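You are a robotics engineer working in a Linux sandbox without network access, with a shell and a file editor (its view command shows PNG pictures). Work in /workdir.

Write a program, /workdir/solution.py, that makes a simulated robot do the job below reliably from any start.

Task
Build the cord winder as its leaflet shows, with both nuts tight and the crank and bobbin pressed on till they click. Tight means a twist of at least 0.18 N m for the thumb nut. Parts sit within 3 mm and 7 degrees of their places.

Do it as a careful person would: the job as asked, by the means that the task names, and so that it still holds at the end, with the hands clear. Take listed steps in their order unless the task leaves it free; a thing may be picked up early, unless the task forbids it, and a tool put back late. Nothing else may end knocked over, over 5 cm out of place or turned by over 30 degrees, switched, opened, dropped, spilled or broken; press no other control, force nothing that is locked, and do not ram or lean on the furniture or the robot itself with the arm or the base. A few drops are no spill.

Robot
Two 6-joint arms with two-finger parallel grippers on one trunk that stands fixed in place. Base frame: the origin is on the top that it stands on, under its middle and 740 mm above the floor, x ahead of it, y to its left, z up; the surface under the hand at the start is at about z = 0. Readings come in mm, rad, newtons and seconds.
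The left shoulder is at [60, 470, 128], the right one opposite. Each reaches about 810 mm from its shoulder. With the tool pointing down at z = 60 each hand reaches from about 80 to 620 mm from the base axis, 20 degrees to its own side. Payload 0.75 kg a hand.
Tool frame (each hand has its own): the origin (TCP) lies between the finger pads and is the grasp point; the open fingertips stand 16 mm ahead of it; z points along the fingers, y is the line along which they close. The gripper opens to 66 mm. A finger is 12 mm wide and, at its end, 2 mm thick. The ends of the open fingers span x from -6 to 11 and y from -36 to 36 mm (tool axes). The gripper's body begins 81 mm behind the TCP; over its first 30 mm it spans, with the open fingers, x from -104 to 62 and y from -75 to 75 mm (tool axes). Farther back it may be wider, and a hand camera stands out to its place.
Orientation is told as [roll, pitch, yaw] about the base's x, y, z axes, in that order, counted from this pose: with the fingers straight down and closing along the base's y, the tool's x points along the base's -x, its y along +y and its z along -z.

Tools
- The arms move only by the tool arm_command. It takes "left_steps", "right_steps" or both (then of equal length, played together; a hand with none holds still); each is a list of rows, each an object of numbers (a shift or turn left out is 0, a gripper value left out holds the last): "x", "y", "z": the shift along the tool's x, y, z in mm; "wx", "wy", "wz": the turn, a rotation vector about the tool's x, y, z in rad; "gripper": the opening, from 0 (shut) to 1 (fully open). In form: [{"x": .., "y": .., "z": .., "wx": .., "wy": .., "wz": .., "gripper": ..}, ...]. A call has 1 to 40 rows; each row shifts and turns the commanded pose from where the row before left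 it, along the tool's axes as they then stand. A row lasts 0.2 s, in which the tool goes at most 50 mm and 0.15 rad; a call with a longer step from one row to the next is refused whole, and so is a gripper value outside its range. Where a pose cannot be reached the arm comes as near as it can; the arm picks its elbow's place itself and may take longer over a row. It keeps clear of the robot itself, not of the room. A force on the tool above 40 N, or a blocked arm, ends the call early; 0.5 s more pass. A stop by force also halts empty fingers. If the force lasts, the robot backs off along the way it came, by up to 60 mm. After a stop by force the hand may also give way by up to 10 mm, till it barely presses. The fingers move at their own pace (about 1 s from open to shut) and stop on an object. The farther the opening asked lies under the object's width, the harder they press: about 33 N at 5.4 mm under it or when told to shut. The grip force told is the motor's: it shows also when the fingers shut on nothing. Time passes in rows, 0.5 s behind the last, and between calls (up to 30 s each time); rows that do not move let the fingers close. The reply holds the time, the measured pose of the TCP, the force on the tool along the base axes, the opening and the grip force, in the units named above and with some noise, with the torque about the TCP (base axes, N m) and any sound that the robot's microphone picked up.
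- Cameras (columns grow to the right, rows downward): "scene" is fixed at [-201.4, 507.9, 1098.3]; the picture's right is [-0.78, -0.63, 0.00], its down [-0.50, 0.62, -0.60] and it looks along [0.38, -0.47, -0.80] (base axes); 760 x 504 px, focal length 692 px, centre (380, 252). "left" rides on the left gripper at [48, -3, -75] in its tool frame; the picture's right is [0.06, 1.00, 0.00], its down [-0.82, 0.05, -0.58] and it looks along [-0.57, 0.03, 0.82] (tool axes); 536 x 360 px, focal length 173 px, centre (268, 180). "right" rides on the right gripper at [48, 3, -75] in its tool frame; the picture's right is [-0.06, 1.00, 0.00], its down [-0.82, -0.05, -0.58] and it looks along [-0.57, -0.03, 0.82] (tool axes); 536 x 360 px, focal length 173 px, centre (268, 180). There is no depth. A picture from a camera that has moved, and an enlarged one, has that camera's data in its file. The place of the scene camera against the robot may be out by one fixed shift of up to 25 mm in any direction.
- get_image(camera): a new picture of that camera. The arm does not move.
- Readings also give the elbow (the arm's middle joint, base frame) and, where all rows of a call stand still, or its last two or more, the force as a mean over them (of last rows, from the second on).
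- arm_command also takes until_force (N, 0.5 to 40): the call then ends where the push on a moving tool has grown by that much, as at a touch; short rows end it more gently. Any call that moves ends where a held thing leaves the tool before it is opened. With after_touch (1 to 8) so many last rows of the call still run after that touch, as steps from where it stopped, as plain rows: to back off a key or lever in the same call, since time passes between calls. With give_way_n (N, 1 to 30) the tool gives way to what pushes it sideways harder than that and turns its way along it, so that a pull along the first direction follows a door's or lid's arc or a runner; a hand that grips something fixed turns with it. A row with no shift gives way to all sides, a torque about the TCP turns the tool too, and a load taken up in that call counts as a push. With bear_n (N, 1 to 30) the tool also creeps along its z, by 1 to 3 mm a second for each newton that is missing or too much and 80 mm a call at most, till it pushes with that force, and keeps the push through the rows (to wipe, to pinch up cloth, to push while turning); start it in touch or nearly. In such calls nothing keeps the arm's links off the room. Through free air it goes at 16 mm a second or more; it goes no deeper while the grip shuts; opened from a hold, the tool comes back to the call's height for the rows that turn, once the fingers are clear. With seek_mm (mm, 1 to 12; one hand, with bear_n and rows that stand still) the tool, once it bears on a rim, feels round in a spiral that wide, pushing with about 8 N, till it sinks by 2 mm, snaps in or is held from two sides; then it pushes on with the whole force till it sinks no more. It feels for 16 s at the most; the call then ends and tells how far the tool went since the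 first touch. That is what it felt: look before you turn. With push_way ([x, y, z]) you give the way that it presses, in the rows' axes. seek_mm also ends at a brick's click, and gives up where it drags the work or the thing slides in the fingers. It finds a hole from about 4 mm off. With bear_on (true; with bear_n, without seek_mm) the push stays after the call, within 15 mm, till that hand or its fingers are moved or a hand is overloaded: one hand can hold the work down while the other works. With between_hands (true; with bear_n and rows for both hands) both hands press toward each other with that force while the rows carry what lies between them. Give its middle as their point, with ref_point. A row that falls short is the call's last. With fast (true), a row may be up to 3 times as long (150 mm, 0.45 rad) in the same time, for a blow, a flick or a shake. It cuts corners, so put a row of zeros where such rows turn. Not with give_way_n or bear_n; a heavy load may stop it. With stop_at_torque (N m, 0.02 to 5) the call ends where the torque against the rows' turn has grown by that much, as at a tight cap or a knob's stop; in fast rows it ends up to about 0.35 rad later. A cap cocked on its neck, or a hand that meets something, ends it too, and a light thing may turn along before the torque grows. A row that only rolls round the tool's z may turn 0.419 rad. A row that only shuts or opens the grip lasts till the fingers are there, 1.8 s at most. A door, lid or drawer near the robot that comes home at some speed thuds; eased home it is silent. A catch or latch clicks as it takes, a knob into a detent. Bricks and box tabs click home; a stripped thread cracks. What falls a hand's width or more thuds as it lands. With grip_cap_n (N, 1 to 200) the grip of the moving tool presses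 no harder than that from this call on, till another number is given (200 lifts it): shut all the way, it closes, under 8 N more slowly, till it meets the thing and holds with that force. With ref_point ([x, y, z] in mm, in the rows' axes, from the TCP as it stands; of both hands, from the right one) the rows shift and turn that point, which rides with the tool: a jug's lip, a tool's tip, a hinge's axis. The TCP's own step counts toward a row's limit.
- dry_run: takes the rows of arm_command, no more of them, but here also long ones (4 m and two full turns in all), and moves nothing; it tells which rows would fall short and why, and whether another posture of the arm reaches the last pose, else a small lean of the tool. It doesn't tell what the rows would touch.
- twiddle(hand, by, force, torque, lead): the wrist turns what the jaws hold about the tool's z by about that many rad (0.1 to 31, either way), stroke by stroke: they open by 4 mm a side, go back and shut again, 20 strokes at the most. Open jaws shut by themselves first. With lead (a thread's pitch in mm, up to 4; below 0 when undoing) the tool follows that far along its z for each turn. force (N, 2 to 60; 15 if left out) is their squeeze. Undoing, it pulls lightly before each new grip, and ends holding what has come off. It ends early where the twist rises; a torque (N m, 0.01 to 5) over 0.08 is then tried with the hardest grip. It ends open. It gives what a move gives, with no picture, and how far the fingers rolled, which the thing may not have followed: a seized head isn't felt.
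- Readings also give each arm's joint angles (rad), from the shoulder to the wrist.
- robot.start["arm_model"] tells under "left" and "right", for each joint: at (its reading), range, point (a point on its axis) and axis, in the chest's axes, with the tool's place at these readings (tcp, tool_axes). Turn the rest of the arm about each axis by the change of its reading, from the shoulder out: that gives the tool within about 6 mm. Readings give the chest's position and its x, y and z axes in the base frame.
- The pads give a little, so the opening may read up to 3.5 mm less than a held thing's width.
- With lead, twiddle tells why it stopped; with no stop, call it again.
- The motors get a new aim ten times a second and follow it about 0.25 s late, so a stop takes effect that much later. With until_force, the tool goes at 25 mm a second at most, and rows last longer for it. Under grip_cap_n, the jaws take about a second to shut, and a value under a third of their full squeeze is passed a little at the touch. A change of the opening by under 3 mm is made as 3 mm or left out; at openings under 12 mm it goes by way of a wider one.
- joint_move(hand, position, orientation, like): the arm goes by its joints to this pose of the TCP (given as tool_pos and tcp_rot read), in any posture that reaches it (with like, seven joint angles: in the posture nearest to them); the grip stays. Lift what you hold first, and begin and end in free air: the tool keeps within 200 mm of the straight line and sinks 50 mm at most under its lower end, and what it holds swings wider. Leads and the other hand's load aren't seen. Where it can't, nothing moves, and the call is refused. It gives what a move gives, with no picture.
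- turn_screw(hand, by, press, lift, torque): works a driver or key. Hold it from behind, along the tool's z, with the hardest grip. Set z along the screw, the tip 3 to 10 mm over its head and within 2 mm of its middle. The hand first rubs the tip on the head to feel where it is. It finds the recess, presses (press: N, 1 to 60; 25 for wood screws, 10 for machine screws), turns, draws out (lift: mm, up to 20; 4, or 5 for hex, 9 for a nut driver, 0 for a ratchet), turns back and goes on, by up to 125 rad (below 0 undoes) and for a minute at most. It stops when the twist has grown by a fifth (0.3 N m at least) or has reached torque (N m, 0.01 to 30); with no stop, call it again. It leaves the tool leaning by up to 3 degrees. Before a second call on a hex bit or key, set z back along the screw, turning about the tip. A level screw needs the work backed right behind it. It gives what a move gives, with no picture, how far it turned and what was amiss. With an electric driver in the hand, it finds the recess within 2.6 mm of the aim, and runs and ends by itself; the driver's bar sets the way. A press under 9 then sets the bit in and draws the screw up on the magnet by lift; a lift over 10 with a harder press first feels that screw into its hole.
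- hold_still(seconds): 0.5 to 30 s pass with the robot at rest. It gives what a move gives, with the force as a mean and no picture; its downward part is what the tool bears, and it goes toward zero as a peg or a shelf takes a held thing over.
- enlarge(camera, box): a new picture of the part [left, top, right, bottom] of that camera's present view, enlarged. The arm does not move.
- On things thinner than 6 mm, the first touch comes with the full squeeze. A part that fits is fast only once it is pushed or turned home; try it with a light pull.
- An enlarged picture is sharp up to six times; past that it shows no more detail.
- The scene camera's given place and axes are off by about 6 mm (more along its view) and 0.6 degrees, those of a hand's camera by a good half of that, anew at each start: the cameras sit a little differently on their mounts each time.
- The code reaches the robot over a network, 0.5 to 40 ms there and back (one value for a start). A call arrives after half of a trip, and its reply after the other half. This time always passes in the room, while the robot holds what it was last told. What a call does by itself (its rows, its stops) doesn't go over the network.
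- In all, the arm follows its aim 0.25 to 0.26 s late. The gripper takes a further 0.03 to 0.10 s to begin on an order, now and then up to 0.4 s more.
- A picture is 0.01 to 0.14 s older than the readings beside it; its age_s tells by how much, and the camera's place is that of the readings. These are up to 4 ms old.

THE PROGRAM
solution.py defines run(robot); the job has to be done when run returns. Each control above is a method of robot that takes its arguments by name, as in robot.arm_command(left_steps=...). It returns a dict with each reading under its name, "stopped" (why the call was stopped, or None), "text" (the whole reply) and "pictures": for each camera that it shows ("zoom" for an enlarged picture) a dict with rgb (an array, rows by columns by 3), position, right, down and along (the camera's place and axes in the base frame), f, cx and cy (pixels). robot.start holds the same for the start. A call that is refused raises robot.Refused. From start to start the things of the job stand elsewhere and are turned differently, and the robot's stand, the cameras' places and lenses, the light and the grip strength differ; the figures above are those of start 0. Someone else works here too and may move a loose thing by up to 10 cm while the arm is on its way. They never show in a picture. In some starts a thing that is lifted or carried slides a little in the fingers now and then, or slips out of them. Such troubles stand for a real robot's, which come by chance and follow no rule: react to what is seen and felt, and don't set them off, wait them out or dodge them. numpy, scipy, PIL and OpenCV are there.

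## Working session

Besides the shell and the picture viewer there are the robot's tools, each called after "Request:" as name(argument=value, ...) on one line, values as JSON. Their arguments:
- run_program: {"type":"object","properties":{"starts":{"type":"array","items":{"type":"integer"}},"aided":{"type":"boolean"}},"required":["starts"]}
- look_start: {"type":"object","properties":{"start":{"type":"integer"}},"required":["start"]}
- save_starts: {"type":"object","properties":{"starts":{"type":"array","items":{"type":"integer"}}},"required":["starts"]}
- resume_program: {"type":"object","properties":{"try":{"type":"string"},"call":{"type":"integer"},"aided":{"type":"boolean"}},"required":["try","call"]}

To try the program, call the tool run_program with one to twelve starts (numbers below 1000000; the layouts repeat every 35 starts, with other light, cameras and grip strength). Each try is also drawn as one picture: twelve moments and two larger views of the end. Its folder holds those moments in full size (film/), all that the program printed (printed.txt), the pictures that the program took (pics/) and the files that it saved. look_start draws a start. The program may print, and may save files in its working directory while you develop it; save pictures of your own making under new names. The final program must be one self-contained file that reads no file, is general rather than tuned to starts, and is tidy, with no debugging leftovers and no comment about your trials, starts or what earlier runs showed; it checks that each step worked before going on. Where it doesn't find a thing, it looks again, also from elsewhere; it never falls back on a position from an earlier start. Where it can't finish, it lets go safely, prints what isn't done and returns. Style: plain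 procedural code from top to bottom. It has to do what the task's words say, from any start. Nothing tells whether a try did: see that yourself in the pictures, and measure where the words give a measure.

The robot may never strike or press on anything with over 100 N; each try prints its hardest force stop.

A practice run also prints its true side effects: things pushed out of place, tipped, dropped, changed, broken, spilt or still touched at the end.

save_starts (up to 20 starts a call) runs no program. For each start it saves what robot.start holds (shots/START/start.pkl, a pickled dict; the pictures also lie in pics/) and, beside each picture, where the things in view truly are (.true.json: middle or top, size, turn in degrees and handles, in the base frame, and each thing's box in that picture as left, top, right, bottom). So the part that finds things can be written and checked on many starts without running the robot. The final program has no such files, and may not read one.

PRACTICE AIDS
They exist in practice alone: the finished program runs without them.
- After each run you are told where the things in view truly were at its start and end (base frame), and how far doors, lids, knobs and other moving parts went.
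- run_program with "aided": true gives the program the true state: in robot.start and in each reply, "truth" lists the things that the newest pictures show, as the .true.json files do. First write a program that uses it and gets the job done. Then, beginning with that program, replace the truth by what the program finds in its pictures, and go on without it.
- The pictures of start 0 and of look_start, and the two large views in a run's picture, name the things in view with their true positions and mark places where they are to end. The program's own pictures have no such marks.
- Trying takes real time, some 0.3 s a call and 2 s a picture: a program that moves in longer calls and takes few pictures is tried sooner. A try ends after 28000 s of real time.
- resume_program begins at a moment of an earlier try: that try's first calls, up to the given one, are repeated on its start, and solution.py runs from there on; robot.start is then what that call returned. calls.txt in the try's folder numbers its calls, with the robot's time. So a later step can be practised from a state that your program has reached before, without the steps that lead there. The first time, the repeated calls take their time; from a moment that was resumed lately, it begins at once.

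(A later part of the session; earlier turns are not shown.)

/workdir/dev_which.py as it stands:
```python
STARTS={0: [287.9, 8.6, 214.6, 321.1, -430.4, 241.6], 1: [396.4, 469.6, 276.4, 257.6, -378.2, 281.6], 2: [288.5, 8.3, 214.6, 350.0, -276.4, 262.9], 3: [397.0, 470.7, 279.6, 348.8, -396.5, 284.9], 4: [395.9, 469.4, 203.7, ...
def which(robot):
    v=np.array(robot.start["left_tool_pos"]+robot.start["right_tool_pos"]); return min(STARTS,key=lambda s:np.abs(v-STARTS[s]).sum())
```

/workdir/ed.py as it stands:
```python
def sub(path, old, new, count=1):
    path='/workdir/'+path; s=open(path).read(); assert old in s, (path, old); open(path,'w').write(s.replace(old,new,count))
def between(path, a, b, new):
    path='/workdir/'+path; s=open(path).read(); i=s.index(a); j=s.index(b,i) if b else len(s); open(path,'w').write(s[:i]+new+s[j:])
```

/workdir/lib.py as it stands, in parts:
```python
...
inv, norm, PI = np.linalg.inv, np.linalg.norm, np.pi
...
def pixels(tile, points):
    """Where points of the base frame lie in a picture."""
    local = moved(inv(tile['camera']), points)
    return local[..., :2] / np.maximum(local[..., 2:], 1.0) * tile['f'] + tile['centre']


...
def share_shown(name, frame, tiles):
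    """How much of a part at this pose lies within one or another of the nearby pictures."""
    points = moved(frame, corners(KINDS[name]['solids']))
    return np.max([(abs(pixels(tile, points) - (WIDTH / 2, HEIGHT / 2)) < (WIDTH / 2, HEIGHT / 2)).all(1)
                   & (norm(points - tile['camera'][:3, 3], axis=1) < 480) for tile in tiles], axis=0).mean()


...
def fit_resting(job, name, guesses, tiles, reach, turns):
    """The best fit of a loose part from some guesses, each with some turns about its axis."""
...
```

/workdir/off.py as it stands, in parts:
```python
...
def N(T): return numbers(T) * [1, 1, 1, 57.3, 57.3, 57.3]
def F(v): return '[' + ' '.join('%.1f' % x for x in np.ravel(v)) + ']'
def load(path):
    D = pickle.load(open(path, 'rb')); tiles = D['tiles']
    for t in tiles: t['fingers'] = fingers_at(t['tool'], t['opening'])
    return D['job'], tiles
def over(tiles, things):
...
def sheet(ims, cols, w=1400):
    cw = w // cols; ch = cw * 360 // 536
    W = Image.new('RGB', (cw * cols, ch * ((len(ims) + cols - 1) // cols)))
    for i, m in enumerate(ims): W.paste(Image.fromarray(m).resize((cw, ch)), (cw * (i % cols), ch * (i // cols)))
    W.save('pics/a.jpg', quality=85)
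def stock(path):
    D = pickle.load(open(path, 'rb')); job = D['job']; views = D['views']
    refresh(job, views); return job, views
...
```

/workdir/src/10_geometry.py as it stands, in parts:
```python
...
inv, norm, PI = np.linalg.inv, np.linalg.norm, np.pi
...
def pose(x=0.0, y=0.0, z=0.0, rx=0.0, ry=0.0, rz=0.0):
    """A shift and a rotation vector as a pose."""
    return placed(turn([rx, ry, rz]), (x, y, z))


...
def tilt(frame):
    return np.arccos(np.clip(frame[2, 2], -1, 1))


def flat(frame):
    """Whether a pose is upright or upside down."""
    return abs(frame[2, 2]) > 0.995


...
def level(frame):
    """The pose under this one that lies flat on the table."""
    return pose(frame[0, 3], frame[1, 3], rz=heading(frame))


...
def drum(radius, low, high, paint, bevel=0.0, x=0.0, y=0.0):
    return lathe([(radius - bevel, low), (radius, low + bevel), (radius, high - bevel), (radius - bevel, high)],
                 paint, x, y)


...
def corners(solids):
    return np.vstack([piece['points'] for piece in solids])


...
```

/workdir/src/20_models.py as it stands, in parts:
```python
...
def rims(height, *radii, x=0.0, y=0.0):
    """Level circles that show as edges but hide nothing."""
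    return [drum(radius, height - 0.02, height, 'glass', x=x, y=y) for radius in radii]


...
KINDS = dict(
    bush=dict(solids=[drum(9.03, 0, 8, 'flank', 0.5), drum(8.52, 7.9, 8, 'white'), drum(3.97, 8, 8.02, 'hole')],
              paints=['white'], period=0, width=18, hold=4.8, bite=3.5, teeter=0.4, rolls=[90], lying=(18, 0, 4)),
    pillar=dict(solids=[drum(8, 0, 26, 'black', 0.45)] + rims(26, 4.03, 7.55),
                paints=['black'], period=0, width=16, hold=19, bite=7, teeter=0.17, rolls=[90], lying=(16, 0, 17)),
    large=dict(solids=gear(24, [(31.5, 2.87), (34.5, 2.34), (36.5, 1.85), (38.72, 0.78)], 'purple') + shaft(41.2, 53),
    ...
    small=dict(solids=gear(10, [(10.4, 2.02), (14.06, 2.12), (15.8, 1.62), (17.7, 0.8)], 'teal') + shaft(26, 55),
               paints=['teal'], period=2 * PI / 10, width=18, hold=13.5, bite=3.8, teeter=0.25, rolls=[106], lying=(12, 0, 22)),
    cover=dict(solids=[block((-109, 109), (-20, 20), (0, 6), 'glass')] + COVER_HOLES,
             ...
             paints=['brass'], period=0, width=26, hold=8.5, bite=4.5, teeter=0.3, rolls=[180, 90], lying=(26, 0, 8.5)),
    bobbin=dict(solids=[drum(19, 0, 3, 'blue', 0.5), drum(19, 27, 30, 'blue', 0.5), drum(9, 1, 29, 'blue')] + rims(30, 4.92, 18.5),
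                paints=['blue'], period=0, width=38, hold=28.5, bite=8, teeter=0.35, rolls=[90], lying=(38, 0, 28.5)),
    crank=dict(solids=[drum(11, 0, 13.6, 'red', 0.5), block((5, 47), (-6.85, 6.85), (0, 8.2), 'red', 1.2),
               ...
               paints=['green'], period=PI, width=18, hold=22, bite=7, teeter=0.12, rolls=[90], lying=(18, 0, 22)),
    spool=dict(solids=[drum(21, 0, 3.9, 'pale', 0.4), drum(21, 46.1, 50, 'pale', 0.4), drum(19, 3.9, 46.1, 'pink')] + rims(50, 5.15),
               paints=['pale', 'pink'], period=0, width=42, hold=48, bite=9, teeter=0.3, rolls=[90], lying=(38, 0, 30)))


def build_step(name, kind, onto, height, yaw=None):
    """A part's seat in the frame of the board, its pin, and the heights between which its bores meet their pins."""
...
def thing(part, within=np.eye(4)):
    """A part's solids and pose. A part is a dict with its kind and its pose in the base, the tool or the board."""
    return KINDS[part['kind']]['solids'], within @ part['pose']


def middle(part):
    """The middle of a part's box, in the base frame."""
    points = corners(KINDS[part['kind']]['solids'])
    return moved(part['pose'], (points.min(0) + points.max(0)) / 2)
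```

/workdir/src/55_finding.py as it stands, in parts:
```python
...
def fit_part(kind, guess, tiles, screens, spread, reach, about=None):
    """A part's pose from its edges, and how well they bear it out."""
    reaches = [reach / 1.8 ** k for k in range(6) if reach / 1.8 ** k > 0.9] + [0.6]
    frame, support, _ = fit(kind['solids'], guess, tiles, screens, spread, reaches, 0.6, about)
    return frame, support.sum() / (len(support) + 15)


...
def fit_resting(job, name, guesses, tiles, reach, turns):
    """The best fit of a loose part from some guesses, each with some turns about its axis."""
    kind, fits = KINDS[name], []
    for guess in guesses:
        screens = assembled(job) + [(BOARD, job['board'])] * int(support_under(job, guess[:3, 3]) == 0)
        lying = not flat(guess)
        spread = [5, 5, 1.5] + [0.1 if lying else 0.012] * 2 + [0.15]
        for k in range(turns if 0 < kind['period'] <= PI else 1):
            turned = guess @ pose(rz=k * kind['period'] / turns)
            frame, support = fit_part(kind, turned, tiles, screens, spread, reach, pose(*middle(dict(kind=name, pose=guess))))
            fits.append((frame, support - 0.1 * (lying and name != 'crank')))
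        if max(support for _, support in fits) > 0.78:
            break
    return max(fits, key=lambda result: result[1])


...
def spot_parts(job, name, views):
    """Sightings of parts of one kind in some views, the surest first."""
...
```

```bash
cd /workdir && cat build.sh && cat dev_hooks.py && cat t34.py t36.py && ls runs | tail -8 && ls runs/036_start18 | grep pkl | head -50
```

```text
#!/bin/bash
# build.sh            -> final solution.py
# build.sh exp.py     -> solution.py with dev helpers and an experiment appended
cd /workdir
cat src/*.py > lib.py
if [ -n "$1" ]; then cat lib.py dev_which.py dev_hooks.py "$1" > solution.py; else cp lib.py solution.py; fi
python3 -m py_compile solution.py


import pickle, time, os, glob
from PIL import Image
np.set_printoptions(precision=2, suppress=True, linewidth=200)
def N(T): return numbers(T) * [1, 1, 1, 57.3, 57.3, 57.3]
def F(v): return '[' + ' '.join('%.1f' % x for x in np.ravel(v)) + ']'
def slim(tiles): return [{k: t[k] for k in ('rgb', 'f', 'centre', 'q', 'opening', 'hand', 'tool', 'camera')} for t in tiles]
def bare(job):
    return dict(job, arms={h: {k: v for k, v in a.items() if k not in ('robot', 'reply')} for h, a in job['arms'].items()})
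DEV = dict(calls=0, t=0.0, log=None, n=0, job=None, shots=[], reply=None)


def L(*a):
    if DEV['log'] is None: DEV['log'] = open('log.txt', 'w')
    print('%d/%.0f' % (DEV['calls'], DEV['t']), *a, file=DEV['log'], flush=True)


class Counted:
    def __init__(self, robot): self._r = robot; self.start = robot.start; self.Refused = robot.Refused
    def __getattr__(self, name):
        f = getattr(self._r, name)
        def g(*a, **k):
            DEV['calls'] += 1
            if DEV['t'] > DEV.get('limit', 3000): L('!! time limit'); raise SystemExit
            r = f(*a, **k); DEV['t'] = r.get('t', DEV['t'])
            extra = [l for l in r['text'].split('\n') if not l.startswith(('t:', 'left_', 'right_', 'chest')) and l.strip() and 'joints allow' not in l and 'stops so far' not in l]
            if r.get('stopped'): extra.append(' '.join('%s %s %s open %s' % (h, r[h + '_tool_pos'], r[h + '_tcp_rot'], r[h + '_opening']) for h in ('left', 'right') if h in r['stopped']))
            if name not in ('enlarge', 'hold_still', 'get_image') and extra: L('   >>', name, ' | '.join(extra)[:400])
            if r.get('truth'): DEV['truth'] = r['truth']
            return r
        return g


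def _wrap(name, after, before=None):
    f = globals()[name]
    def g(*a, **k):
        t0 = time.process_time(); s = before(*a, **k) if before else None
        try: r = f(*a, **k)
        except Exception as e:
            if not getattr(e, 'seen', 0):
                import traceback
                L('!!', name, e if isinstance(e, RuntimeError) else traceback.format_exc()); e.seen = 1; keep('err')
            raise
        DEV['s'] = s; after(r, time.process_time() - t0, *a, **k); return r
    globals()[name] = g


def keep(tag):
    for k, tiles in enumerate(DEV['shots'][-2:]):
        pickle.dump(dict(tiles=slim(tiles), job=bare(DEV['job'])), open('%s_%d_%d.pkl' % (tag, DEV['calls'], k), 'wb'))


def checkpoint(job, tag):
    pickle.dump(dict(job=bare(job), calls=DEV['calls'], fresh=1), open('ck_%s.pkl' % tag, 'wb')); L('checkpoint', tag)


def attach(robot, path):
    D = pickle.load(open(path, 'rb')); job = DEV['job'] = D['job']; DEV['calls'] = D.get('calls', 111); robot = Counted(robot)
    job.setdefault('surveys', 1); job.setdefault('misses', [])
    for a in job['arms'].values():
        a.setdefault('clicked', False)
        if 'signs' not in a:
            a['signs'] = np.r_[np.ones(5), np.sign(a['axes'][5] @ a['tool'][:3, 2])]
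            for k in 'at', 'aim', 'trim': a[k] = a[k] * a['signs']
            a['axes'] = a['axes'] * a['signs'][:, None]; a['errors'][5] *= a['signs'][5]
        pass; a['robot'] = robot; read(a, robot.hold_still(seconds=0.5))
        if 'fresh' not in D: anchor(a)
    return job, D


def overlay(tiles, things, tag):
    ims = []
    for t in tiles:
        img = t['rgb'].copy()
        for solids, T in things:
            P, _, _ = outline(solids, T, t['camera'], t['fingers'], 1.2)
            for u in pixels(t, moved(T, P)):
                if 0 <= u[0] < WIDTH - 1 and 0 <= u[1] < HEIGHT - 1: img[int(u[1]):int(u[1]) + 2, int(u[0]):int(u[0]) + 2] = (0, 255, 0)
        ims.append(img)
    Image.fromarray(np.hstack(ims)).save('v%04d_%s.jpg' % (DEV['calls'], tag), quality=85)


def _snap(r, dt, *a): DEV['shots'] = DEV['shots'][-3:] + [r]
def _fit_part(r, dt, kind, guess, tiles, *a):
    DEV['fit'] = (kind, guess, tiles, r)
def _last(tag):
    kind, guess, tiles, (frame, support) = DEV['fit']; overlay(tiles, [(kind['solids'], frame)], tag)
    return 'sup %.2f d %s' % (support, F(gap(guess, frame) * [1, 1, 1, 57.3, 57.3, 57.3]))
_wrap('snap', _snap)
_wrap('fit_part', _fit_part)
_wrap('choose', lambda r, dt, job, step: L('choose', step['name'], F(middle(r[0])), 'score %.2f' % r[0]['score'], r[1][0]['hand'], 'lean %.0f' % (180 - 57.3 * tilt(r[1][1])), 'direct' if r[1][2] else 'relay', '%.0fs' % dt))
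_wrap('find_again', lambda r, dt, job, arm, part: L(' find', r and (F(middle(r) - middle(part)), 'sup %.2f score %.2f' % (r['support'], r['score']))) or (r is None and len(glob.glob('find_*')) < 12 and keep('find')))
_wrap('poise', lambda r, dt, *a: DEV.update(goal=a[1], probes=a[4]) or L('  poise miss %.2f calls %d' % (r, DEV['calls'] - DEV['s'])), lambda *a: DEV['calls'])
_wrap('dip', lambda r, dt, arm, *a: a[1] and L('  dip left %.1f calls %d force %s' % (r, DEV['calls'] - DEV['s'], F(arm['force'])), 'off', F(DEV['goal'][:3, :3].T @ ((moved(tool_pose(arm), DEV['probes']) - moved(DEV['goal'], DEV['probes'])).mean(0) * (1, 1, 0)))[:-5] if 'goal' in DEV else ''), lambda *a: DEV['calls'])
_wrap('sight_load', lambda r, dt, arm, *a: L('  load', _last('load'), 'held', F(arm['load']['pose'][:3, 3]), 'open %.1f' % arm['opening']))
def _fit_board(r, dt, *a): DEV.setdefault('fb', []).append(r)
_wrap('fit_board', _fit_board)
_wrap('sight_base', lambda r, dt, job, arm: L('  base', r, ' '.join('%.2f/%.2f' % f[1:] for f in DEV['fb']), 'd', F(N(inv(DEV['s']) @ job['board'])[[0, 1, 5]])) or overlay(DEV['shots'][-1], [(BOARD, job['board'])], 'board'), lambda job, *a: DEV.update(fb=[]) or job['board'])
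_wrap('seek_base', lambda r, dt, job, arm: L('  seek', F(N(job['board'])[[0, 1, 5]])))
_wrap('roll', lambda r, dt, arm, a: 0 < a < 1.1 and DEV.setdefault('tw', []).append('%.0f' % (100 * r) + ('(stop %.1f)' % arm['opening'] if arm['reply']['stopped'] else '')))
def _regrip(job, arm, nut, angle): L('  tw', ' '.join(DEV['tw'])); DEV['tw'] = []
_wrap('regrip', lambda r, dt, job, arm, nut, a: L('  regrip', _last('nut'), 'nut', F(nut['pose'][:3, 3]), 'in tool', F(moved(inv(DEV['shots'][-1][0]['tool']), nut['pose'][:3, 3]))), _regrip)
_wrap('screw_on', lambda r, dt, *a: L('  screwed', r, ' '.join(DEV['tw'])), lambda *a: DEV.update(tw=[]))
_wrap('sight_pin', lambda r, dt, job, arm, step: L('  pin sup %.2f' % r[1], 'd', F(N(inv(DEV['s'] @ step['seat']) @ r[0] @ step['seat']))) or overlay(r[3], [(r[2], r[0])], 'pin'), lambda job, *a: job['board'])
_wrap('lower', lambda r, dt, job, arm, step, seat: L('  lowered to %.1f calls %d force %s' % (foot_height(arm, step) - seat[2, 3], DEV['calls'] - DEV['s'], F(arm['force']))), lambda *a: DEV['calls'])
_wrap('sight_on_pin', lambda r, dt, job, arm, step, seat, h: L(' on_pin', None if r is None else F(N(inv(seat) @ r)), _last('seated')) or (r is None and keep('seated')))
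_wrap('take_stock', lambda r, dt, job, views: (len(glob.glob('stock_*')) < 3 and pickle.dump(dict(job=bare(job), views=[slim(v) for v in views]), open('stock_%d.pkl' % DEV['calls'], 'wb'))) or L('stock %.0fs' % dt, ' '.join('%s%s%.2f%s' % (p['kind'], F(middle(p)[:2]), p['score'], '*' * int(tilt(p['pose']) > 0.5)) for p in job['loose'])))


def _entered(seat, dt, job, arm, step):
    tool = tool_pose(arm); f = tool @ arm['load']['pose']; b = job['board']
    d = (moved(f, step['bores']) - moved(b @ seat, step['bores'])) * (1, 1, 0)
    L('  entered', step['kind'], arm['hand'], 'off', F((d @ tool[:3, :3])[:, :2]), 'tilt %.1f' % (57.3 * tilt(f)))
_wrap('enter', _entered)
_wrap('set_fingers', lambda r, dt, arm, o: o == 0 and L('  shut to %.1f force %.1f' % (arm['opening'], arm['reply'][arm['hand'] + '_grip_force'])))

def _drive(r, dt, arm, *a): DEV.setdefault('dr', []).append('%s%s' % (F(arm['force']), '%.1f' % tool_pose(arm)[2, 3]))
_wrap('drive', _drive)
_wrap('bear_down', lambda r, dt, arm, *a: L('  pressed', arm['clicked'], 'moved', F(tool_pose(arm)[:3, 3] - DEV['s']), ' '.join(DEV['dr'][-5:])), lambda arm, *a: DEV.update(dr=[]) or tool_pose(arm)[:3, 3])
_wrap('fit_eye', lambda r, dt, frame, tiles: L('   eye %.1f %.1fs' % (57.3 * heading(inv(frame) @ r), dt)) or overlay(tiles, [(EYE, r)], 'eye'))
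for _n in 'take', 'grip', 'press_on', 'travel', 'bring', 'survey': _wrap(_n, lambda *a: None)
_wrap('regain', lambda *a: None, lambda job, step: checkpoint(job, str(DEV['calls'])))
_wrap('set_down', lambda r, dt, job, arm, step: L(' set down', F(job['loose'][-1]['pose'][:3, 3])))
_wrap('finish', lambda r, dt, job, arm, seat, step: L('DONE', step['name'], 'cpu %.0f' % time.process_time()) or checkpoint(job, str(DEV['calls'])))
_wrap('get_ready', lambda r, dt, job: L('ready', F(N(job['board']))) or checkpoint(job, str(DEV['calls'])), lambda job: DEV.update(job=job))
_wrap('fit_errors', lambda r, dt, arms, s, b: DEV.update(cal=r[1]))
_wrap('calibrate', lambda r, dt, job: L('cal', F(DEV['cal']), 'mounts', ' '.join('%.2f' % a['mount_support'] for a in job['arms'].values())))
main_run = run


def find_checkpoint(robot):
    """The checkpoint that belongs to the moment that is resumed."""
    import glob
    for path in sorted(glob.glob('/workdir/runs/*/ck_*.pkl'))[::-1]:
        n = path.split('ck_')[1][:-4]
        log = path.split('ck_')[0] + 'log.txt'
        for l in open(log):
            if l.rstrip().endswith('checkpoint ' + n) and abs(float(l.split()[0].split('/')[1]) - robot.start['t']) < 0.6:
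                D = pickle.load(open(path, 'rb'))
                q = np.array(robot.start['right_joint angles'])[JOINTS], np.array(robot.start['left_joint angles'])[JOINTS]
                if all(abs(D['job']['arms'][h]['q'][:3] - v[:3]).max() < 0.03 for h, v in zip(('right', 'left'), q)): return path


def go_on(robot, mishap=0, until=15):
    """Runs the main loop from a checkpoint."""
    path = find_checkpoint(robot)
    job, D = attach(robot, path); L('from', path)
    import inspect
    src = inspect.getsource(main_run).replace("len(job['built']) < len(STEPS)", "len(job['built']) < %d" % until).split('\n')
    body = '\n'.join(['def rest(job):', '    mishaps = %d' % mishap] + src[4:])
    exec(body, globals()); rest(job)
from off import *
import sys, glob, json
NM={'white bush':'bush','large gear':'large','medium gear':'medium','small gear':'small','black pillar':'pillar','cord spool':'spool','cord guide':'guide','thumb nut':'nut','crank':'crank','empty bobbin':'bobbin','gear cover':'cover'}
for s in map(int,sys.argv[1:]):
    ps=sorted(glob.glob('runs/*_start%d/stock_*.pkl'%s), key=lambda p:(p.split('/')[1], -int(p.split('_')[-1][:-4])))
    if not ps: continue
    job,views=stock(ps[-1]); t0=time.time()
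    if job['built']: continue
    T=[t for f in glob.glob('shots/%d/pics/*.true.json'%(s%35)) for t in json.load(open(f))['things'] if t['name'] in NM]
    out=[]
    for name in KINDS:
        if name=='cover': continue
        good,bad=[],[]
        for p in spot_parts(job,name,views):
            (good if any(NM[t['name']]==name and norm(middle(p)[:2]-t['centre'][:2])<22 for t in T) else bad).append(p)
        n=sum(st['kind']==name for st in STEPS)
        out.append('%s %s%s%s'%(name[:3],'%.2f'%min(p['score'] for p in good) if good else '-','(%d/%d)'%(len(good),n) if len(good)!=n else '','/%.2f%s'%(bad[0]['score'],F(middle(bad[0])[:2].round()).replace('.0','')) if bad and bad[0]['score']>0.95 else ''))
    print(s,' '.join(out),'%.0fs'%(time.time()-t0),flush=True)
from off import *
ims=[]
for f,k in ('036_start18/find_485_0','medium'),('036_start18/find_485_1','medium'),('036_start18/find_489_1','medium'),('036_start17/find_401_0','large'),('036_start17/find_401_1','large'),('036_start17/find_723_1','medium'):
    job,t=load('runs/%s.pkl'%f)
    things=[thing(p) for p in job['loose'] if p['kind']==k]
    ims+=over(t[:1],things)
sheet(ims,3,1500)
035_start15
035_start16
036_start17
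036_start18
036_start19
036_start2
036_start3
036_start4
ck_1050.pkl
ck_1124.pkl
ck_1202.pkl
ck_1323.pkl
ck_137.pkl
ck_1396.pkl
ck_151.pkl
ck_265.pkl
ck_311.pkl
ck_355.pkl
ck_369.pkl
ck_481.pkl
ck_505.pkl
ck_595.pkl
ck_704.pkl
ck_720.pkl
ck_863.pkl
ck_878.pkl
ck_991.pkl
err_1050_0.pkl
err_1050_1.pkl
err_1124_0.pkl
err_1124_1.pkl
err_1202_0.pkl
err_1202_1.pkl
err_1323_0.pkl
err_1323_1.pkl
err_1396_0.pkl
err_1396_1.pkl
err_1478_0.pkl
err_1478_1.pkl
err_151_0.pkl
err_151_1.pkl
err_369_0.pkl
err_369_1.pkl
err_505_0.pkl
err_505_1.pkl
err_595_0.pkl
err_595_1.pkl
err_720_0.pkl
err_720_1.pkl
err_878_0.pkl
err_878_1.pkl
find_485_0.pkl
find_485_1.pkl
find_489_0.pkl
find_489_1.pkl
find_493_0.pkl
find_493_1.pkl
find_497_0.pkl
```

```bash
cd /workdir && for s in 19 2; do echo == $s; grep -n -A60 'choose bobbin' runs/036_start$s/log.txt | grep -E 'lowered|pressed|on_pin|!!|DROP|truth|entered' | cut -c1-170 | head -14; done; echo; for d in runs/035_start1[0-46] runs/034_start{8,9,13}; do grep -A4 'entered bobbin' $d/log.txt | grep -E 'lowered|heard' | cut -c1-120; done
```

```text
== 19
620-2140/2857    truth ['[90.0, -298.0, 15.0] tilt 0'] seen tilt 0
624-2149/2871 !! grip the fingers have missed the bobbin
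628-2172/2900  on_pin None sup 0.20 d [0.1 -0.8 -2.2 0.6 -0.8 -0.8]
633-2246/3020    truth ['[86.0, -295.0, 19.0] tilt 90'] seen tilt 90
636-2249/3029    truth ['[86.0, -295.0, 19.0] tilt 90'] seen tilt 90
640-2261/3049 DROP bobbin from [89.3 -298.7 87.0] tilt 44
641-2261/3049 !! take dropped
645-2284/3077  on_pin None sup 0.22 d [0.3 -0.4 -1.3 -0.3 -0.1 -0.2]
649-2338/3169    truth ['[1.0, -277.0, 19.0] tilt 90'] seen tilt 91
652-2341/3174    truth ['[1.0, -277.0, 19.0] tilt 90'] seen tilt 90
663-2376/3238    truth ['[160.0, -151.0, 15.0] tilt 180'] seen tilt 1
681-2428/3303   entered bobbin right off [-0.8 -1.0] tilt 0.8
682-2431/3307   lowered to 0.6 calls 3 force [1.4 2.4 3.5]
685-2448/3328   pressed False moved [0.1 0.6 -0.1] [-1.6 -3.8 21.2]101.2 [0.7 1.2 27.2]101.1 [-1.7 -2.6 28.2]101.1 [0.4 1.5 34.4]101.0 [-2.7 -5.4 9.4]101.3
== 2
447-1866/2687    truth ['[372.0, -364.0, 15.0] tilt 0'] seen tilt 1
452-1878/2706 DROP bobbin from [372.9 -361.7 130.4] tilt 6
453-1878/2706 !! take dropped
457-1900/2728  on_pin None sup 0.23 d [0.3 -0.0 2.4 0.4 0.2 -0.9]
461-1954/2814    truth ['[442.0, -329.0, 15.0] tilt 180'] seen tilt 0
472-1986/2874    truth ['[358.0, -440.0, 15.0] tilt 180'] seen tilt 1
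484-2026/2935   entered bobbin right off [0.3 -0.5] tilt 0.6
485-2029/2940   lowered to 0.4 calls 3 force [0.2 0.2 0.5]
488-2048/2962   pressed False moved [0.0 -0.3 -0.1] [2.2 3.4 23.7]101.1 [-1.8 -3.1 23.3]101.1 [-4.3 -7.8 25.2]101.0 [0.8 1.9 36.5]101.0 [0.2 0.1 10.8]101.2
492-2071/2986   pressed False moved [0.0 0.0 -0.0] [-3.0 -5.3 23.4]101.0 [-4.0 -7.6 25.8]101.0 [-1.1 -1.6 31.8]101.0 [-1.2 -1.7 33.8]101.0 [-2.3 -3.2 9.6]101.2
496-2095/3016   pressed False moved [-0.2 -0.7 0.1] [2.7 4.4 22.1]100.9 [1.5 2.5 24.9]101.0 [-1.9 -3.4 25.1]101.0 [2.4 4.8 33.9]101.0 [-1.8 -1.7 5.6]101.2
498-2102/3020 !! press_on the bobbin does not click
502-2124/3040  on_pin [0.2 -0.3 1.1 -0.1 -1.7 -0.4] sup 0.31 d [-0.0 0.7 2.1 -0.4 0.7 0.2]
506-2133/3055   lowered to -0.3 calls 0 force [-4.0 -7.5 -0.0]

1152/1486   lowered to 1.0 calls 3 force [1.2 0.4 5.8]
1164/1500    >> arm_command heard: snap
1142/1493   lowered to 1.2 calls 4 force [2.0 0.9 4.3]
1154/1508    >> arm_command heard: snap
1219/1597   lowered to 1.2 calls 3 force [0.9 0.4 3.6]
1232/1614    >> arm_command heard: snap
1066/1354   lowered to 1.2 calls 3 force [0.1 -1.5 2.9]
1077/1367    >> arm_command heard: snap
1059/1339   lowered to 1.4 calls 3 force [-2.1 -1.8 -1.2]
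1072/1355    >> arm_command heard: snap
1228/1586   lowered to 1.4 calls 4 force [0.0 -1.3 3.3]
1241/1604    >> arm_command heard: snap
1044/1378   lowered to 2.0 calls 4 force [-0.3 -1.2 1.6]
1056/1393    >> arm_command heard: snap
1139/1499   lowered to 0.7 calls 3 force [1.4 1.3 3.4]
1152/1516    >> arm_command heard: snap
```

```bash
cd /workdir && for s in 2 3 4 17 18 19; do echo == $s; grep -E '!!|DROP|DONE|checkpoint' runs/036_start$s/log.txt | sed -E 's/ cpu [0-9]+//; s/ from \[.*//' | awk '{ $1=$1; print }' | grep -v 'DONE' | tr '\n' ';' | sed -E 's/[0-9]+\/[0-9]+ //g; s/checkpoint/ck/g' | cut -c1-1300; echo; done
```

```text
== 2
ck 137;DROP bush;!! take dropped;ck 152;ck 276;ck 326;ck 372;DROP large;!! take dropped;ck 387;ck 501;DROP medium;!! take dropped;ck 517;ck 631;DROP small;!! take dropped;ck 647;!! sight_load the small does not sit in the fingers as it should;ck 722;!! sight_load the small does not sit in the fingers as it should;ck 881;DROP pillar;!! take dropped;ck 897;ck 1017;ck 1139;DROP cover;!! take dropped;ck 1157;!! lower the cover catches on its way down;ck 1357;ck 1400;DROP nut;!! take dropped;ck 1414;ck 1651;ck 1863;DROP bobbin;!! take dropped;ck 1878;!! press_on the bobbin does not click;ck 2102;!! press_on the bobbin does not click;ck 2208;!! drive the right arm was stopped in row 3 (right hand): the force on the tool passed its limit at 40 N (the readings are from after the stop); the commanded pose is now the measured one;ck 2302;!! press_on the bobbin does not click;ck 2409;!! press_on the bobbin does not click;

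== 3
ck 161;DROP bush;!! take dropped;ck 177;ck 297;ck 345;ck 392;DROP large;!! take dropped;ck 408;ck 527;DROP medium;!! take dropped;ck 559;ck 718;DROP small;!! take dropped;ck 733;!! grip the fingers have missed the small;ck 805;!! grip the fingers have missed the small;ck 885;!! grip the fingers have missed the small;ck 963;!! grip the fingers have missed the small;ck 1087;!! grip the fingers have missed the small;

== 4
ck 131;DROP bush;!! take dropped;ck 146;ck 268;ck 317;ck 362;DROP large;!! take dropped;ck 376;ck 492;DROP medium;!! take dropped;ck 508;ck 694;DROP small;!! take dropped;ck 710;ck 821;DROP pillar;!! take dropped;ck 838;ck 962;!! take the second pillar is not where it was seen;ck 1018;ck 1204;DROP cover;!! take dropped;ck 1222;ck 1359;DROP nut;!! take dropped;ck 1374;ck 1630;ck 1873;DROP bobbin;!! take dropped;ck 1888;ck 2099;DROP crank;!! take dropped;ck 2115;ck 2351;DROP guide;!! take dropped;ck 2365;ck 2543;DROP spool;!! take dropped;ck 2558;!! take the cord spool is not where it was seen;ck 2875;!! take the cord spool is not where it was seen;ck 3059;!! take the cord spool is not where it was seen;ck 3343;!! take the cord spool is not where it was seen;ck 3622;!! take the cord spool is not where it was seen;

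== 17
ck 131;!! grip the bush is not between the fingers;ck 139;DROP bush;!! take dropped;ck 229;ck 345;ck 392;ck 505;DROP large;!! take dropped;ck 520;ck 631;DROP medium;!! take dropped;ck 646;ck 768;DROP small;!! take dropped;ck 783;ck 936;DROP pillar;!! take dropped;ck 950;ck 1074;!! take the second pillar is not where it was seen;ck 1129;!! take the second pillar is not where it was seen;ck 1218;!! take the second pillar is not where it was seen;ck 1313;ck 1468;DROP cover;!! take dropped;ck 1487;ck 1654;DROP nut;!! take dropped;ck 1669;ck 1926;ck 2185;DROP bobbin;!! take dropped;ck 2199;ck 2369;DROP crank;!! take dropped;ck 2384;!! drive the left arm was stopped in row 2 (left hand): the force on the tool passed its limit at 40 N (the readings are from after the stop); the commanded pose is now the measured one;ck 2472;ck 2646;DROP guide;!! take dropped;ck 2661;ck 2811;DROP spool;!! take dropped;ck 2824;ck 3021;

== 18
ck 137;DROP bush;!! take dropped;ck 151;ck 265;ck 311;ck 355;DROP large;!! take dropped;ck 369;ck 481;!! take the medium gear is not where it was seen;ck 505;DROP medium;!! take dropped;ck 595;ck 704;DROP small;!! take dropped;ck 720;ck 863;DROP pillar;!! take dropped;ck 878;ck 991;!! drive the right arm was stopped in row 6 (right hand): the force on the tool passed its limit at 40 N (the readings are from after the stop); the commanded pose is now the measured one;ck 1050;!! drive the right arm was stopped in row 11 (right hand): the force on the tool passed its limit at 40 N (the readings are from after the stop); the commanded pose is now the measured one;ck 1124;!! drive the right arm was stopped in row 11 (right hand): the force on the tool passed its limit at 40 N (the readings are from after the stop); the commanded pose is now the measured one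;ck 1202;!! drive the right arm was stopped in row 11 (right hand): the force on the tool passed its limit at 40 N (the readings are from after the stop); the commanded pose is now the measured one;ck 1323;!! drive the right arm was stopped in row 11 (right hand): the force on the tool passed its limit at 40 N (the readings are from after the stop); the commanded pose is now the measured one;ck 1396;!! drive the right arm was stoppe

== 19
ck 137;DROP bush;!! take dropped;ck 150;ck 271;ck 324;ck 368;DROP large;!! take dropped;ck 384;ck 501;DROP medium;!! take dropped;ck 514;ck 729;DROP small;!! take dropped;ck 742;ck 859;DROP pillar;!! take dropped;ck 875;ck 1059;ck 1177;DROP cover;!! take dropped;ck 1196;ck 1337;DROP nut;!! take dropped;ck 1351;ck 1798;ck 2137;!! grip the fingers have missed the bobbin;ck 2149;DROP bobbin;!! take dropped;ck 2261;!! press_on the bobbin does not click;ck 2501;!! press_on the bobbin does not click;ck 2604;!! press_on the bobbin does not click;ck 2708;!! press_on the bobbin does not click;
```

```bash
cd /workdir && sed -n '616,626p' runs/036_start19/log.txt | cut -c1-200; echo; grep -n -B12 -A3 'crank' runs/036_start17/log.txt | grep -B8 -A2 '!! drive' | cut -c1-220 | tail -14; echo; grep -B14 -A1 '!! drive' runs/036_start2/log.txt | cut -c1-220; ls runs/036_start19/ | grep -E '^(v21[34]|err_2149)'
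```

```text
2137/2849 DONE second thumb nut cpu 482
2137/2849 checkpoint 2137
2137/2849 choose bobbin [89.4 -300.0 14.4] score 1.57 right lean 29 relay 0s
2140/2857  find ('[2.0 1.7 2.1]', 'sup 0.59 score 1.54')
2140/2857    truth ['[90.0, -298.0, 15.0] tilt 0'] seen tilt 0
2146/2868   poise miss 1.11 calls 2
2148/2870   dip left -1.3 calls 2 force [-1.4 -2.0 3.2] off [0.4 1.8
2149/2871   shut to 29.0 force 32.8
2149/2871 !! grip the fingers have missed the bobbin
2149/2871 checkpoint 2149
2164/2888   seek [279.7 -52.7 -88.7]

592-2405/3639   base True 0.85/0.46 d [-1.0 -0.3 0.0]
593-2407/3640  on_pin None sup 0.24 d [-0.1 -0.5 -0.4 0.3 -1.8 1.9]
594:2456/3689 stock 21s crank[431.2 167.4]1.62* spool[387.9 -308.5]1.59 guide[436.2 223.2]1.50
595:2456/3689 choose crank [431.2 167.4 8.0] score 1.62 left lean 43 relay 6s
596-2459/3722  find ('[-1.4 0.7 1.7]', 'sup 0.80 score 1.73')
597-2459/3722    truth ['[437.0, 167.0, 10.0] tilt 89'] seen tilt 87
598-2471/3750   poise miss 3.73 calls 8
599-2472/3752    >> arm_command stopped in row 2 (left hand): the force on the tool passed its limit at 40 N (the readings are from after the stop); the commanded pose is now the measured one | left [462.1, 153.5, 32.1] 
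600-2472/3752 !! drive the left arm was stopped in row 2 (left hand): the force on the tool passed its limit at 40 N (the readings are from after the stop); the commanded pose is now the measured one
601-2472/3752 checkpoint 2472
602-2488/3777   seek [275.7 -71.8 -95.6]

2238/3173   dip left 0.0 calls 1 force [-0.8 -2.5 0.4] off [-0.6 0.2
2239/3174   shut to 36.8 force 30.6
2239/3174   lowered to 0.1 calls 0 force [-1.4 -3.2 2.7]
2244/3182   poise miss 0.71 calls 1
2249/3187   dip left 1.2 calls 5 force [-3.1 -8.4 4.3] off [0.0 0.3 
2257/3196   pressed False moved [0.2 0.8 0.2] [-1.6 -3.9 21.6]101.0 [-1.9 -3.1 25.8]101.0 [0.4 0.2 31.0]100.9 [0.5 0.4 34.1]100.9 [-0.1 -1.7 9.1]101.4
2264/3200   base True 0.84/0.70 d [-0.1 0.0 -0.0]
2266/3205   poise miss 1.00 calls 1
2269/3208   dip left 1.3 calls 3 force [-3.7 -7.6 4.8] off [-1.0 0.4
2279/3219   pressed False moved [-0.3 -0.5 0.0] [1.7 2.2 27.0]101.0 [1.2 3.0 30.2]101.0 [-0.4 -0.1 31.8]100.9 [-1.1 -1.9 33.4]100.9 [-1.2 -1.2 6.0]101.3
2286/3223   base True 0.83/0.70 d [0.0 -0.3 0.0]
2288/3227   poise miss 0.41 calls 1
2294/3233   dip left 1.3 calls 6 force [-0.9 -2.8 11.1] off [-1.2 -0.3
2302/3242    >> arm_command stopped in row 3 (right hand): the force on the tool passed its limit at 40 N (the readings are from after the stop); the commanded pose is now the measured one | right [285.0, -51.0, 102.1] [
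2302/3242 !! drive the right arm was stopped in row 3 (right hand): the force on the tool passed its limit at 40 N (the readings are from after the stop); the commanded pose is now the measured one
2302/3242 checkpoint 2302
err_2149_0.pkl
err_2149_1.pkl
v2137_seated.jpg
```

```bash
cd /workdir && cat > t37.py <<'E'
from off import *
ims=[]
for f in '036_start19/err_2149_0','036_start19/err_2149_1':
    job,t=load('runs/%s.pkl'%f)
    ims+=over(t[:1],[thing(p) for p in job['loose'] if p['kind']=='bobbin'])
    print(F(N(t[0]['tool'])), F(t[0]['q']), t[0]['opening'])
for f in '036_start17/err_2472_0','036_start17/err_2472_1':
    job,t=load('runs/%s.pkl'%f)
    ims+=over(t[:1],[thing(p) for p in job['loose'] if p['kind']=='crank'])
    print(F(N(t[0]['tool'])), F(t[0]['q']), t[0]['opening'])
sheet(ims,2,1100)
E
./build.sh; python3 t37.py
```

```text
[88.4 -289.6 108.7 53.5 -140.6 17.7] [1.2 -0.1 2.2 0.2 1.6 0.3] 65.5
[92.9 -291.5 46.8 55.7 -142.4 13.7] [1.1 -0.0 2.4 0.2 1.3 0.2] 52.6
[453.8 158.8 107.5 148.6 49.1 -58.0] [0.4 0.8 0.9 0.7 1.8 2.1] 65.6
[450.6 155.5 32.5 149.0 45.5 -57.6] [0.4 0.9 1.0 0.7 1.6 2.2] 31.6
```

View /workdir/pics/a.jpg

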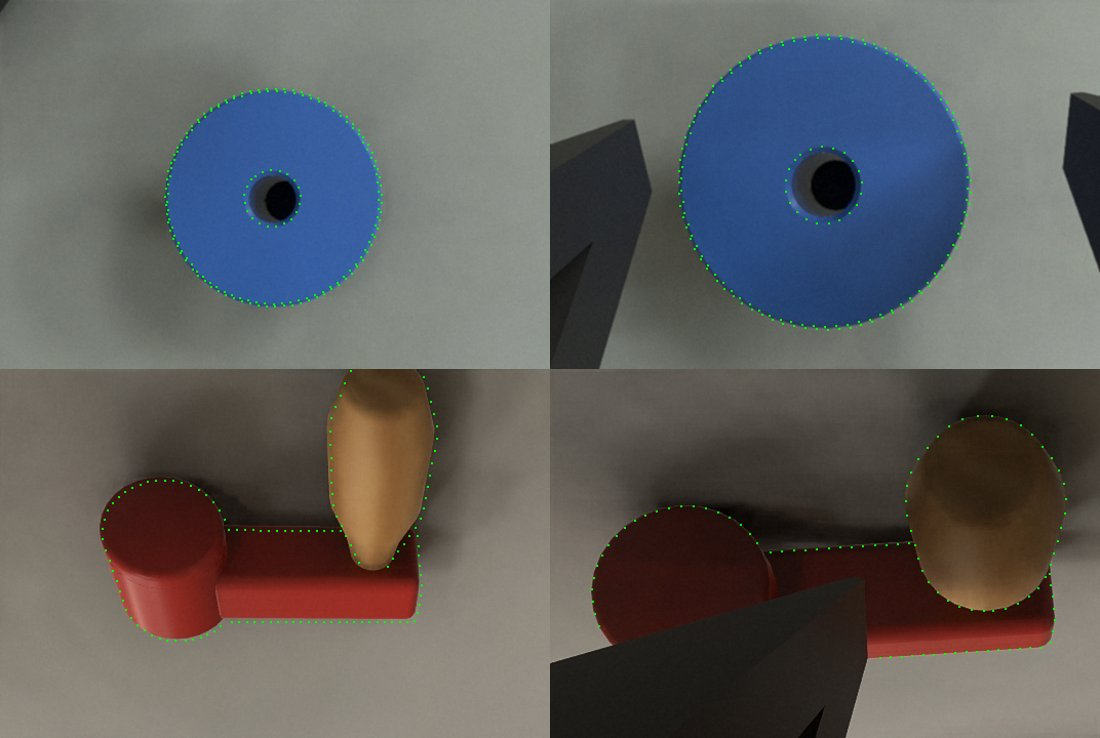

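```bash
cd /workdir && cp -r src src_v1 && cat > p1.py <<'E'
from ed import *
# models
sub('src/20_models.py', "drum(3.97, 8, 8.02, 'hole')],", "drum(3.97, 8, 8.02, 'hole')] + rims(0.02, 3.97),")
sub('src/20_models.py', "+ rims(26, 4.03, 7.55),", "+ rims(26, 4.03, 7.55) + rims(0.02, 4.03, 7.55),")
sub('src/20_models.py', "drum(9, 1, 29, 'blue')] + rims(30, 4.92, 18.5),", "drum(9, 1, 29, 'blue')]\n                + rims(30, 4.92, 18.5) + rims(0.02, 4.92, 18.5),")
sub('src/20_models.py', "drum(19, 3.9, 46.1, 'pink')] + rims(50, 5.15),", "drum(19, 3.9, 46.1, 'pink')]\n               + rims(50, 5.15) + rims(0.02, 5.15),")
sub('src/20_models.py', "rolls=[106], lying=(12, 0, 22)", "rolls=[106], lying=(8, 0, 37)")
sub('src/20_models.py', """rolls=[90], lying=(38, 0, 30)))
""", """rolls=[90], lying=(38, 0, 30)))
# These look the same from both ends.
REVERSIBLE = ('bush', 'pillar', 'bobbin', 'spool')
""")
sub('src/20_models.py', '''def middle(part):''', '''def tallness(name):
    return corners(KINDS[name]['solids'])[:, 2].max()


def end_for_end(part):
    """The pose that a reversible part has if its other end counts as the top."""
    return part['pose'] @ pose(z=tallness(part['kind']), rx=PI)


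def middle(part):''')
# finding
sub('src/55_finding.py', '''    """The best fit of a loose part from some guesses, each with some turns about its axis."""''',
 '''    """The best fit of a loose part from some guesses, each with some turns about its axis.

    A fit counts less if the part does not stand upright, or if it floats above or sinks below its guess.
    """''')
sub('src/55_finding.py', '''        lying = not flat(guess)
''', '''        lying, centre = not flat(guess), middle(dict(kind=name, pose=guess))
''')
sub('src/55_finding.py', '''            frame, support = fit_part(kind, turned, tiles, screens, spread, reach, pose(*middle(dict(kind=name, pose=guess))))
            fits.append((frame, support - 0.1 * (lying and name != 'crank')))
''', '''            frame, support = fit_part(kind, turned, tiles, screens, spread, reach, pose(*centre))
            drift = max(0, abs(middle(dict(kind=name, pose=frame))[2] - centre[2]) - 3.5) * (name != 'cover')
            fits.append((frame, support - 0.04 * drift - (0.1 * (name != 'crank') if lying else 0.04 * (tilt(guess) > 1))))
''')
E
python3 p1.py && ./build.sh && cat > t38.py <<'E'
from off import *
import glob, sys
for f,k in [('036_start18/find_485_1','medium'),('036_start18/find_489_1','medium'),('036_start18/find_493_1','medium'),('036_start18/find_497_1','medium')]+[(p[5:-4],'medium') for p in sorted(glob.glob('runs/036_start4/find_5*_1.pkl')+glob.glob('runs/036_start4/find_6*_1.pkl'))]:
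    job,t=load('runs/%s.pkl'%f)
    print(f,[(F(middle(p)),'%.0f'%(57.3*tilt(p['pose'])),'%.2f %.2f'%(p['support'],p['score'])) for p in spot_parts(job,k,[t])])
for f,k in ('036_start4/stock_5*','medium'),('035_start15/stock_[7-9]*','nut'):
    for p in glob.glob('runs/%s.pkl'%f):
        job,views=stock(p)
        print(p,[(F(middle(p)),'%.0f'%(57.3*tilt(p['pose'])),'%.2f %.2f'%(p['support'],p['score'])) for p in spot_parts(job,k,views)[:3]])
E
python3 t38.py; ls runs/036_start4/stock* runs/035_start15/stock*
```

```text
036_start18/find_485_1 [('[86.6 -8.1 8.4]', '1', '0.76 1.70')]
036_start18/find_489_1 [('[86.9 -6.6 7.8]', '0', '0.76 1.31')]
036_start18/find_493_1 [('[86.5 -7.9 8.3]', '0', '0.76 1.70')]
036_start18/find_497_1 [('[86.9 -6.6 7.8]', '0', '0.76 1.31')]
runs/035_start15/stock_768.pkl [('[246.4 -460.9 5.9]', '0', '0.73 1.62'), ('[329.8 -393.7 6.0]', '0', '0.75 1.62'), ('[612.4 -209.9 6.2]', '0', '0.47 1.19')]
runs/035_start15/stock_137.pkl
runs/035_start15/stock_768.pkl
runs/036_start4/stock_131.pkl
runs/036_start4/stock_219.pkl
runs/036_start4/stock_448.pkl
```

```bash
cd /workdir && ls runs/035_start15/*.pkl | xargs -n1 basename | grep -v ck_ | tr '\n' ' '; grep -n -E 'nut' runs/035_start15/log.txt | cut -c1-150 | sed -n '1,22p'
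```

```text
err_697_0.pkl err_697_1.pkl err_818_0.pkl err_818_1.pkl err_858_0.pkl err_858_1.pkl err_898_0.pkl err_898_1.pkl err_947_0.pkl err_947_1.pkl err_997_0.pkl err_997_1.pkl seated_719_0.pkl seated_719_1.pkl 2:137/169 stock 44s bobbin[487.3 -321.5]1.69 crank[190.2 130.2]1.66* cover[469.0 -108.8]1.66 large[160.7 -105.0]1.66 spool[416.2 -500.4]1.65 guide[240
194:683/961 choose first thumb nut [326.5 -446.0 6.0] score 1.56 right lean -0 direct 1s
205:768/1060 stock 15s spool[416.3 -501.0]1.73 bobbin[487.7 -321.5]1.68 crank[191.7 130.9]1.63* nut[246.4 -460.9]1.62 nut[329.8 -393.7]1.62 guide[241.
206:768/1060 choose first thumb nut [329.8 -393.7 6.0] score 1.62 right lean -0 direct 1s
219:809/1138   entered nut right off [-1.3 0.1] tilt 0.8
221:818/1150 !! regrip the nut is not between the fingers
230:858/1199 !! regrip the nut is not between the fingers
239:898/1252 !! regrip the nut is not between the fingers
248:947/1312 !! regrip the nut is not between the fingers
257:997/1378 !! regrip the nut is not between the fingers
```

```bash
cd /workdir && cat > t39.py <<'E'
from off import *
import lib
job,views=stock('runs/035_start15/stock_768.pkl')
f0=lib.fit_part
def fp(kind,guess,*a):
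    r=f0(kind,guess,*a); print('   ',F(guess[:3,3]),'%.0f'%(57.3*tilt(guess)),'->',F(r[0][:3,3]),'%.2f'%r[1]); return r
lib.fit_part=fp
P=spot_parts(job,'nut',views)
ims=[]
for p in P[:2]:
    ts=[t for v in views for t in v if (abs(pixels(t,middle(p))-(268,180))<(230,150)).all()]
    t=min(ts,key=lambda t:norm(t['camera'][:3,3]-middle(p)))
    u=pixels(t,middle(p)).astype(int)
    ims.append(cv2.resize(t['rgb'][max(0,u[1]-40):u[1]+40,max(0,u[0]-60):u[0]+60],(536,360),interpolation=cv2.INTER_CUBIC))
job,t=load('runs/035_start15/err_818_1.pkl'); ims.append(t[0]['rgb'])
sheet(ims,3,1200)
E
python3 t39.py | head -20
```

```text
    [245.7 -460.7 13.0] 180 -> [246.1 -460.6 12.5] 0.51
    [245.7 -460.7 0.0] 0 -> [246.4 -461.0 -0.6] 0.73
    [329.9 -393.9 13.0] 180 -> [330.5 -394.0 12.4] 0.72
    [329.9 -393.9 0.0] 0 -> [329.8 -393.7 -0.5] 0.75
    [451.6 -504.4 0.0] 0 -> [453.7 -505.0 -0.1] 0.36
    [454.1 -504.6 13.0] 180 -> [456.4 -505.8 12.9] 0.29
    [456.4 -504.0 12.8] 90 -> [458.2 -502.6 12.4] 0.43
    [440.0 -504.0 12.8] 90 -> [441.3 -505.4 14.1] 0.36
    [465.2 -173.5 12.8] 90 -> [467.0 -174.8 11.8] 0.40
    [464.1 -187.6 12.8] 90 -> [466.3 -187.4 13.5] 0.33
    [462.2 -176.4 12.8] 90 -> [465.5 -177.9 14.8] 0.49
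    [465.5 -188.9 12.8] 90 -> [461.3 -187.4 12.0] 0.44
    [609.5 -268.4 12.8] 90 -> [611.6 -269.2 13.1] 0.46
    [612.2 -266.8 12.8] 90 -> [613.5 -267.6 12.9] 0.45
    [616.8 -210.3 13.0] 180 -> [616.9 -209.8 12.7] 0.43
    [612.3 -210.7 0.0] 0 -> [612.4 -209.9 -0.3] 0.47
    [599.9 -217.3 12.8] 90 -> [600.6 -218.2 12.8] 0.46
    [611.6 -205.6 12.8] 90 -> [610.6 -206.0 13.1] 0.46
    [618.7 -136.7 13.0] 180 -> [617.1 -137.2 12.7] 0.35
    [614.3 -138.1 0.0] 0 -> [615.9 -138.0 0.6] 0.38
```

View /workdir/pics/a.jpg

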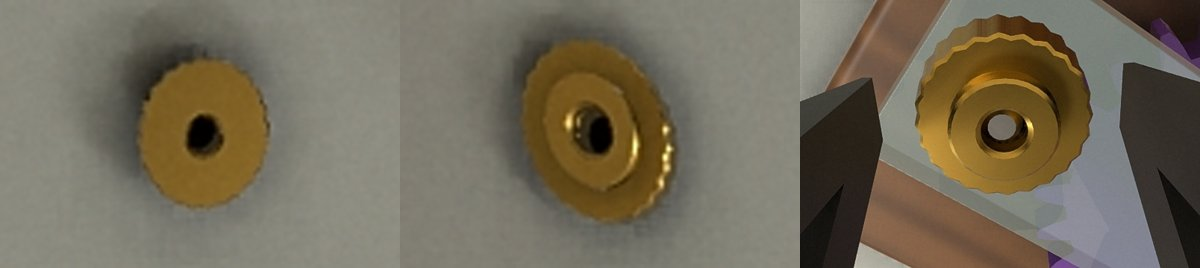

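```bash
cd /workdir && cat > t40.py <<'E'
from off import *
import glob, lib
seen=set()
for p in sorted(glob.glob('runs/03[3-6]_start*/stock_*.pkl')):
    job,views=stock(p)
    if job['built'] or p.split('/')[1].split('_')[1] in seen: continue
    seen.add(p.split('/')[1].split('_')[1])
    out=[]
    for name in 'nut','medium':
        P=spot_parts(job,name,views)[:2 if name=='nut' else 1]
        for q in P:
            view=min(views,key=lambda v:norm(v[0]['camera'][:3,3]-middle(q)) + 1000*(share_shown(name,q['pose'],v)<0.99))
            up=level(q['pose']); r=[]
            for g in up, up@pose(z=tallness(name),rx=PI):
                r.append(fit_resting(job,name,[g],view,4,3)[1]+0.04*(tilt(g)>1))
            out.append('%s %.2f/%.2f%s'%(name[0],*r,'*'*int(tilt(q['pose'])>1)))
    print(p.split('/')[1],' '.join(out),flush=True)
E
python3 t40.py
```

```text
033_start0 n 0.70/0.50 n 0.76/0.52 m 0.76/0.67
033_start1 n 0.69/0.49 n 0.69/0.47 m 0.75/0.59
033_start5 n 0.73/0.49 n 0.68/0.50 m 0.78/0.43
033_start6 n 0.74/0.46 n 0.74/0.47 m 0.74/0.47
033_start7 n 0.69/0.46 n 0.68/0.42 m 0.74/0.44
033_start8 n 0.77/0.56 n 0.73/0.47 m 0.78/0.58
034_start10 n 0.73/0.47 n 0.73/0.51 m 0.76/0.68
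034_start11 n 0.71/0.48 n 0.78/0.51 m 0.76/0.40
034_start12 n 0.73/0.51 n 0.65/0.42 m 0.78/0.68
034_start13 n 0.76/0.54 n 0.77/0.54 m 0.76/0.49
034_start9 n 0.74/0.46 n 0.76/0.52 m 0.62/0.33
035_start14 n 0.76/0.53 n 0.76/0.48 m 0.76/0.48
035_start15 n 0.72/0.52 n 0.70/0.43 m 0.74/0.39
035_start16 n 0.75/0.51 n 0.70/0.47 m 0.74/0.53
036_start17 n 0.75/0.53 n 0.70/0.52 m 0.77/0.55
036_start18 n 0.75/0.55 n 0.74/0.53 m 0.72/0.49
036_start19 n 0.70/0.45 n 0.64/0.43 m 0.76/0.67
036_start2 n 0.77/0.49 n 0.70/0.43 m 0.77/0.69
036_start3 n 0.73/0.44 n 0.75/0.48 m 0.75/0.71
036_start4 n 0.77/0.50 n 0.71/0.44 m 0.70/0.51
```

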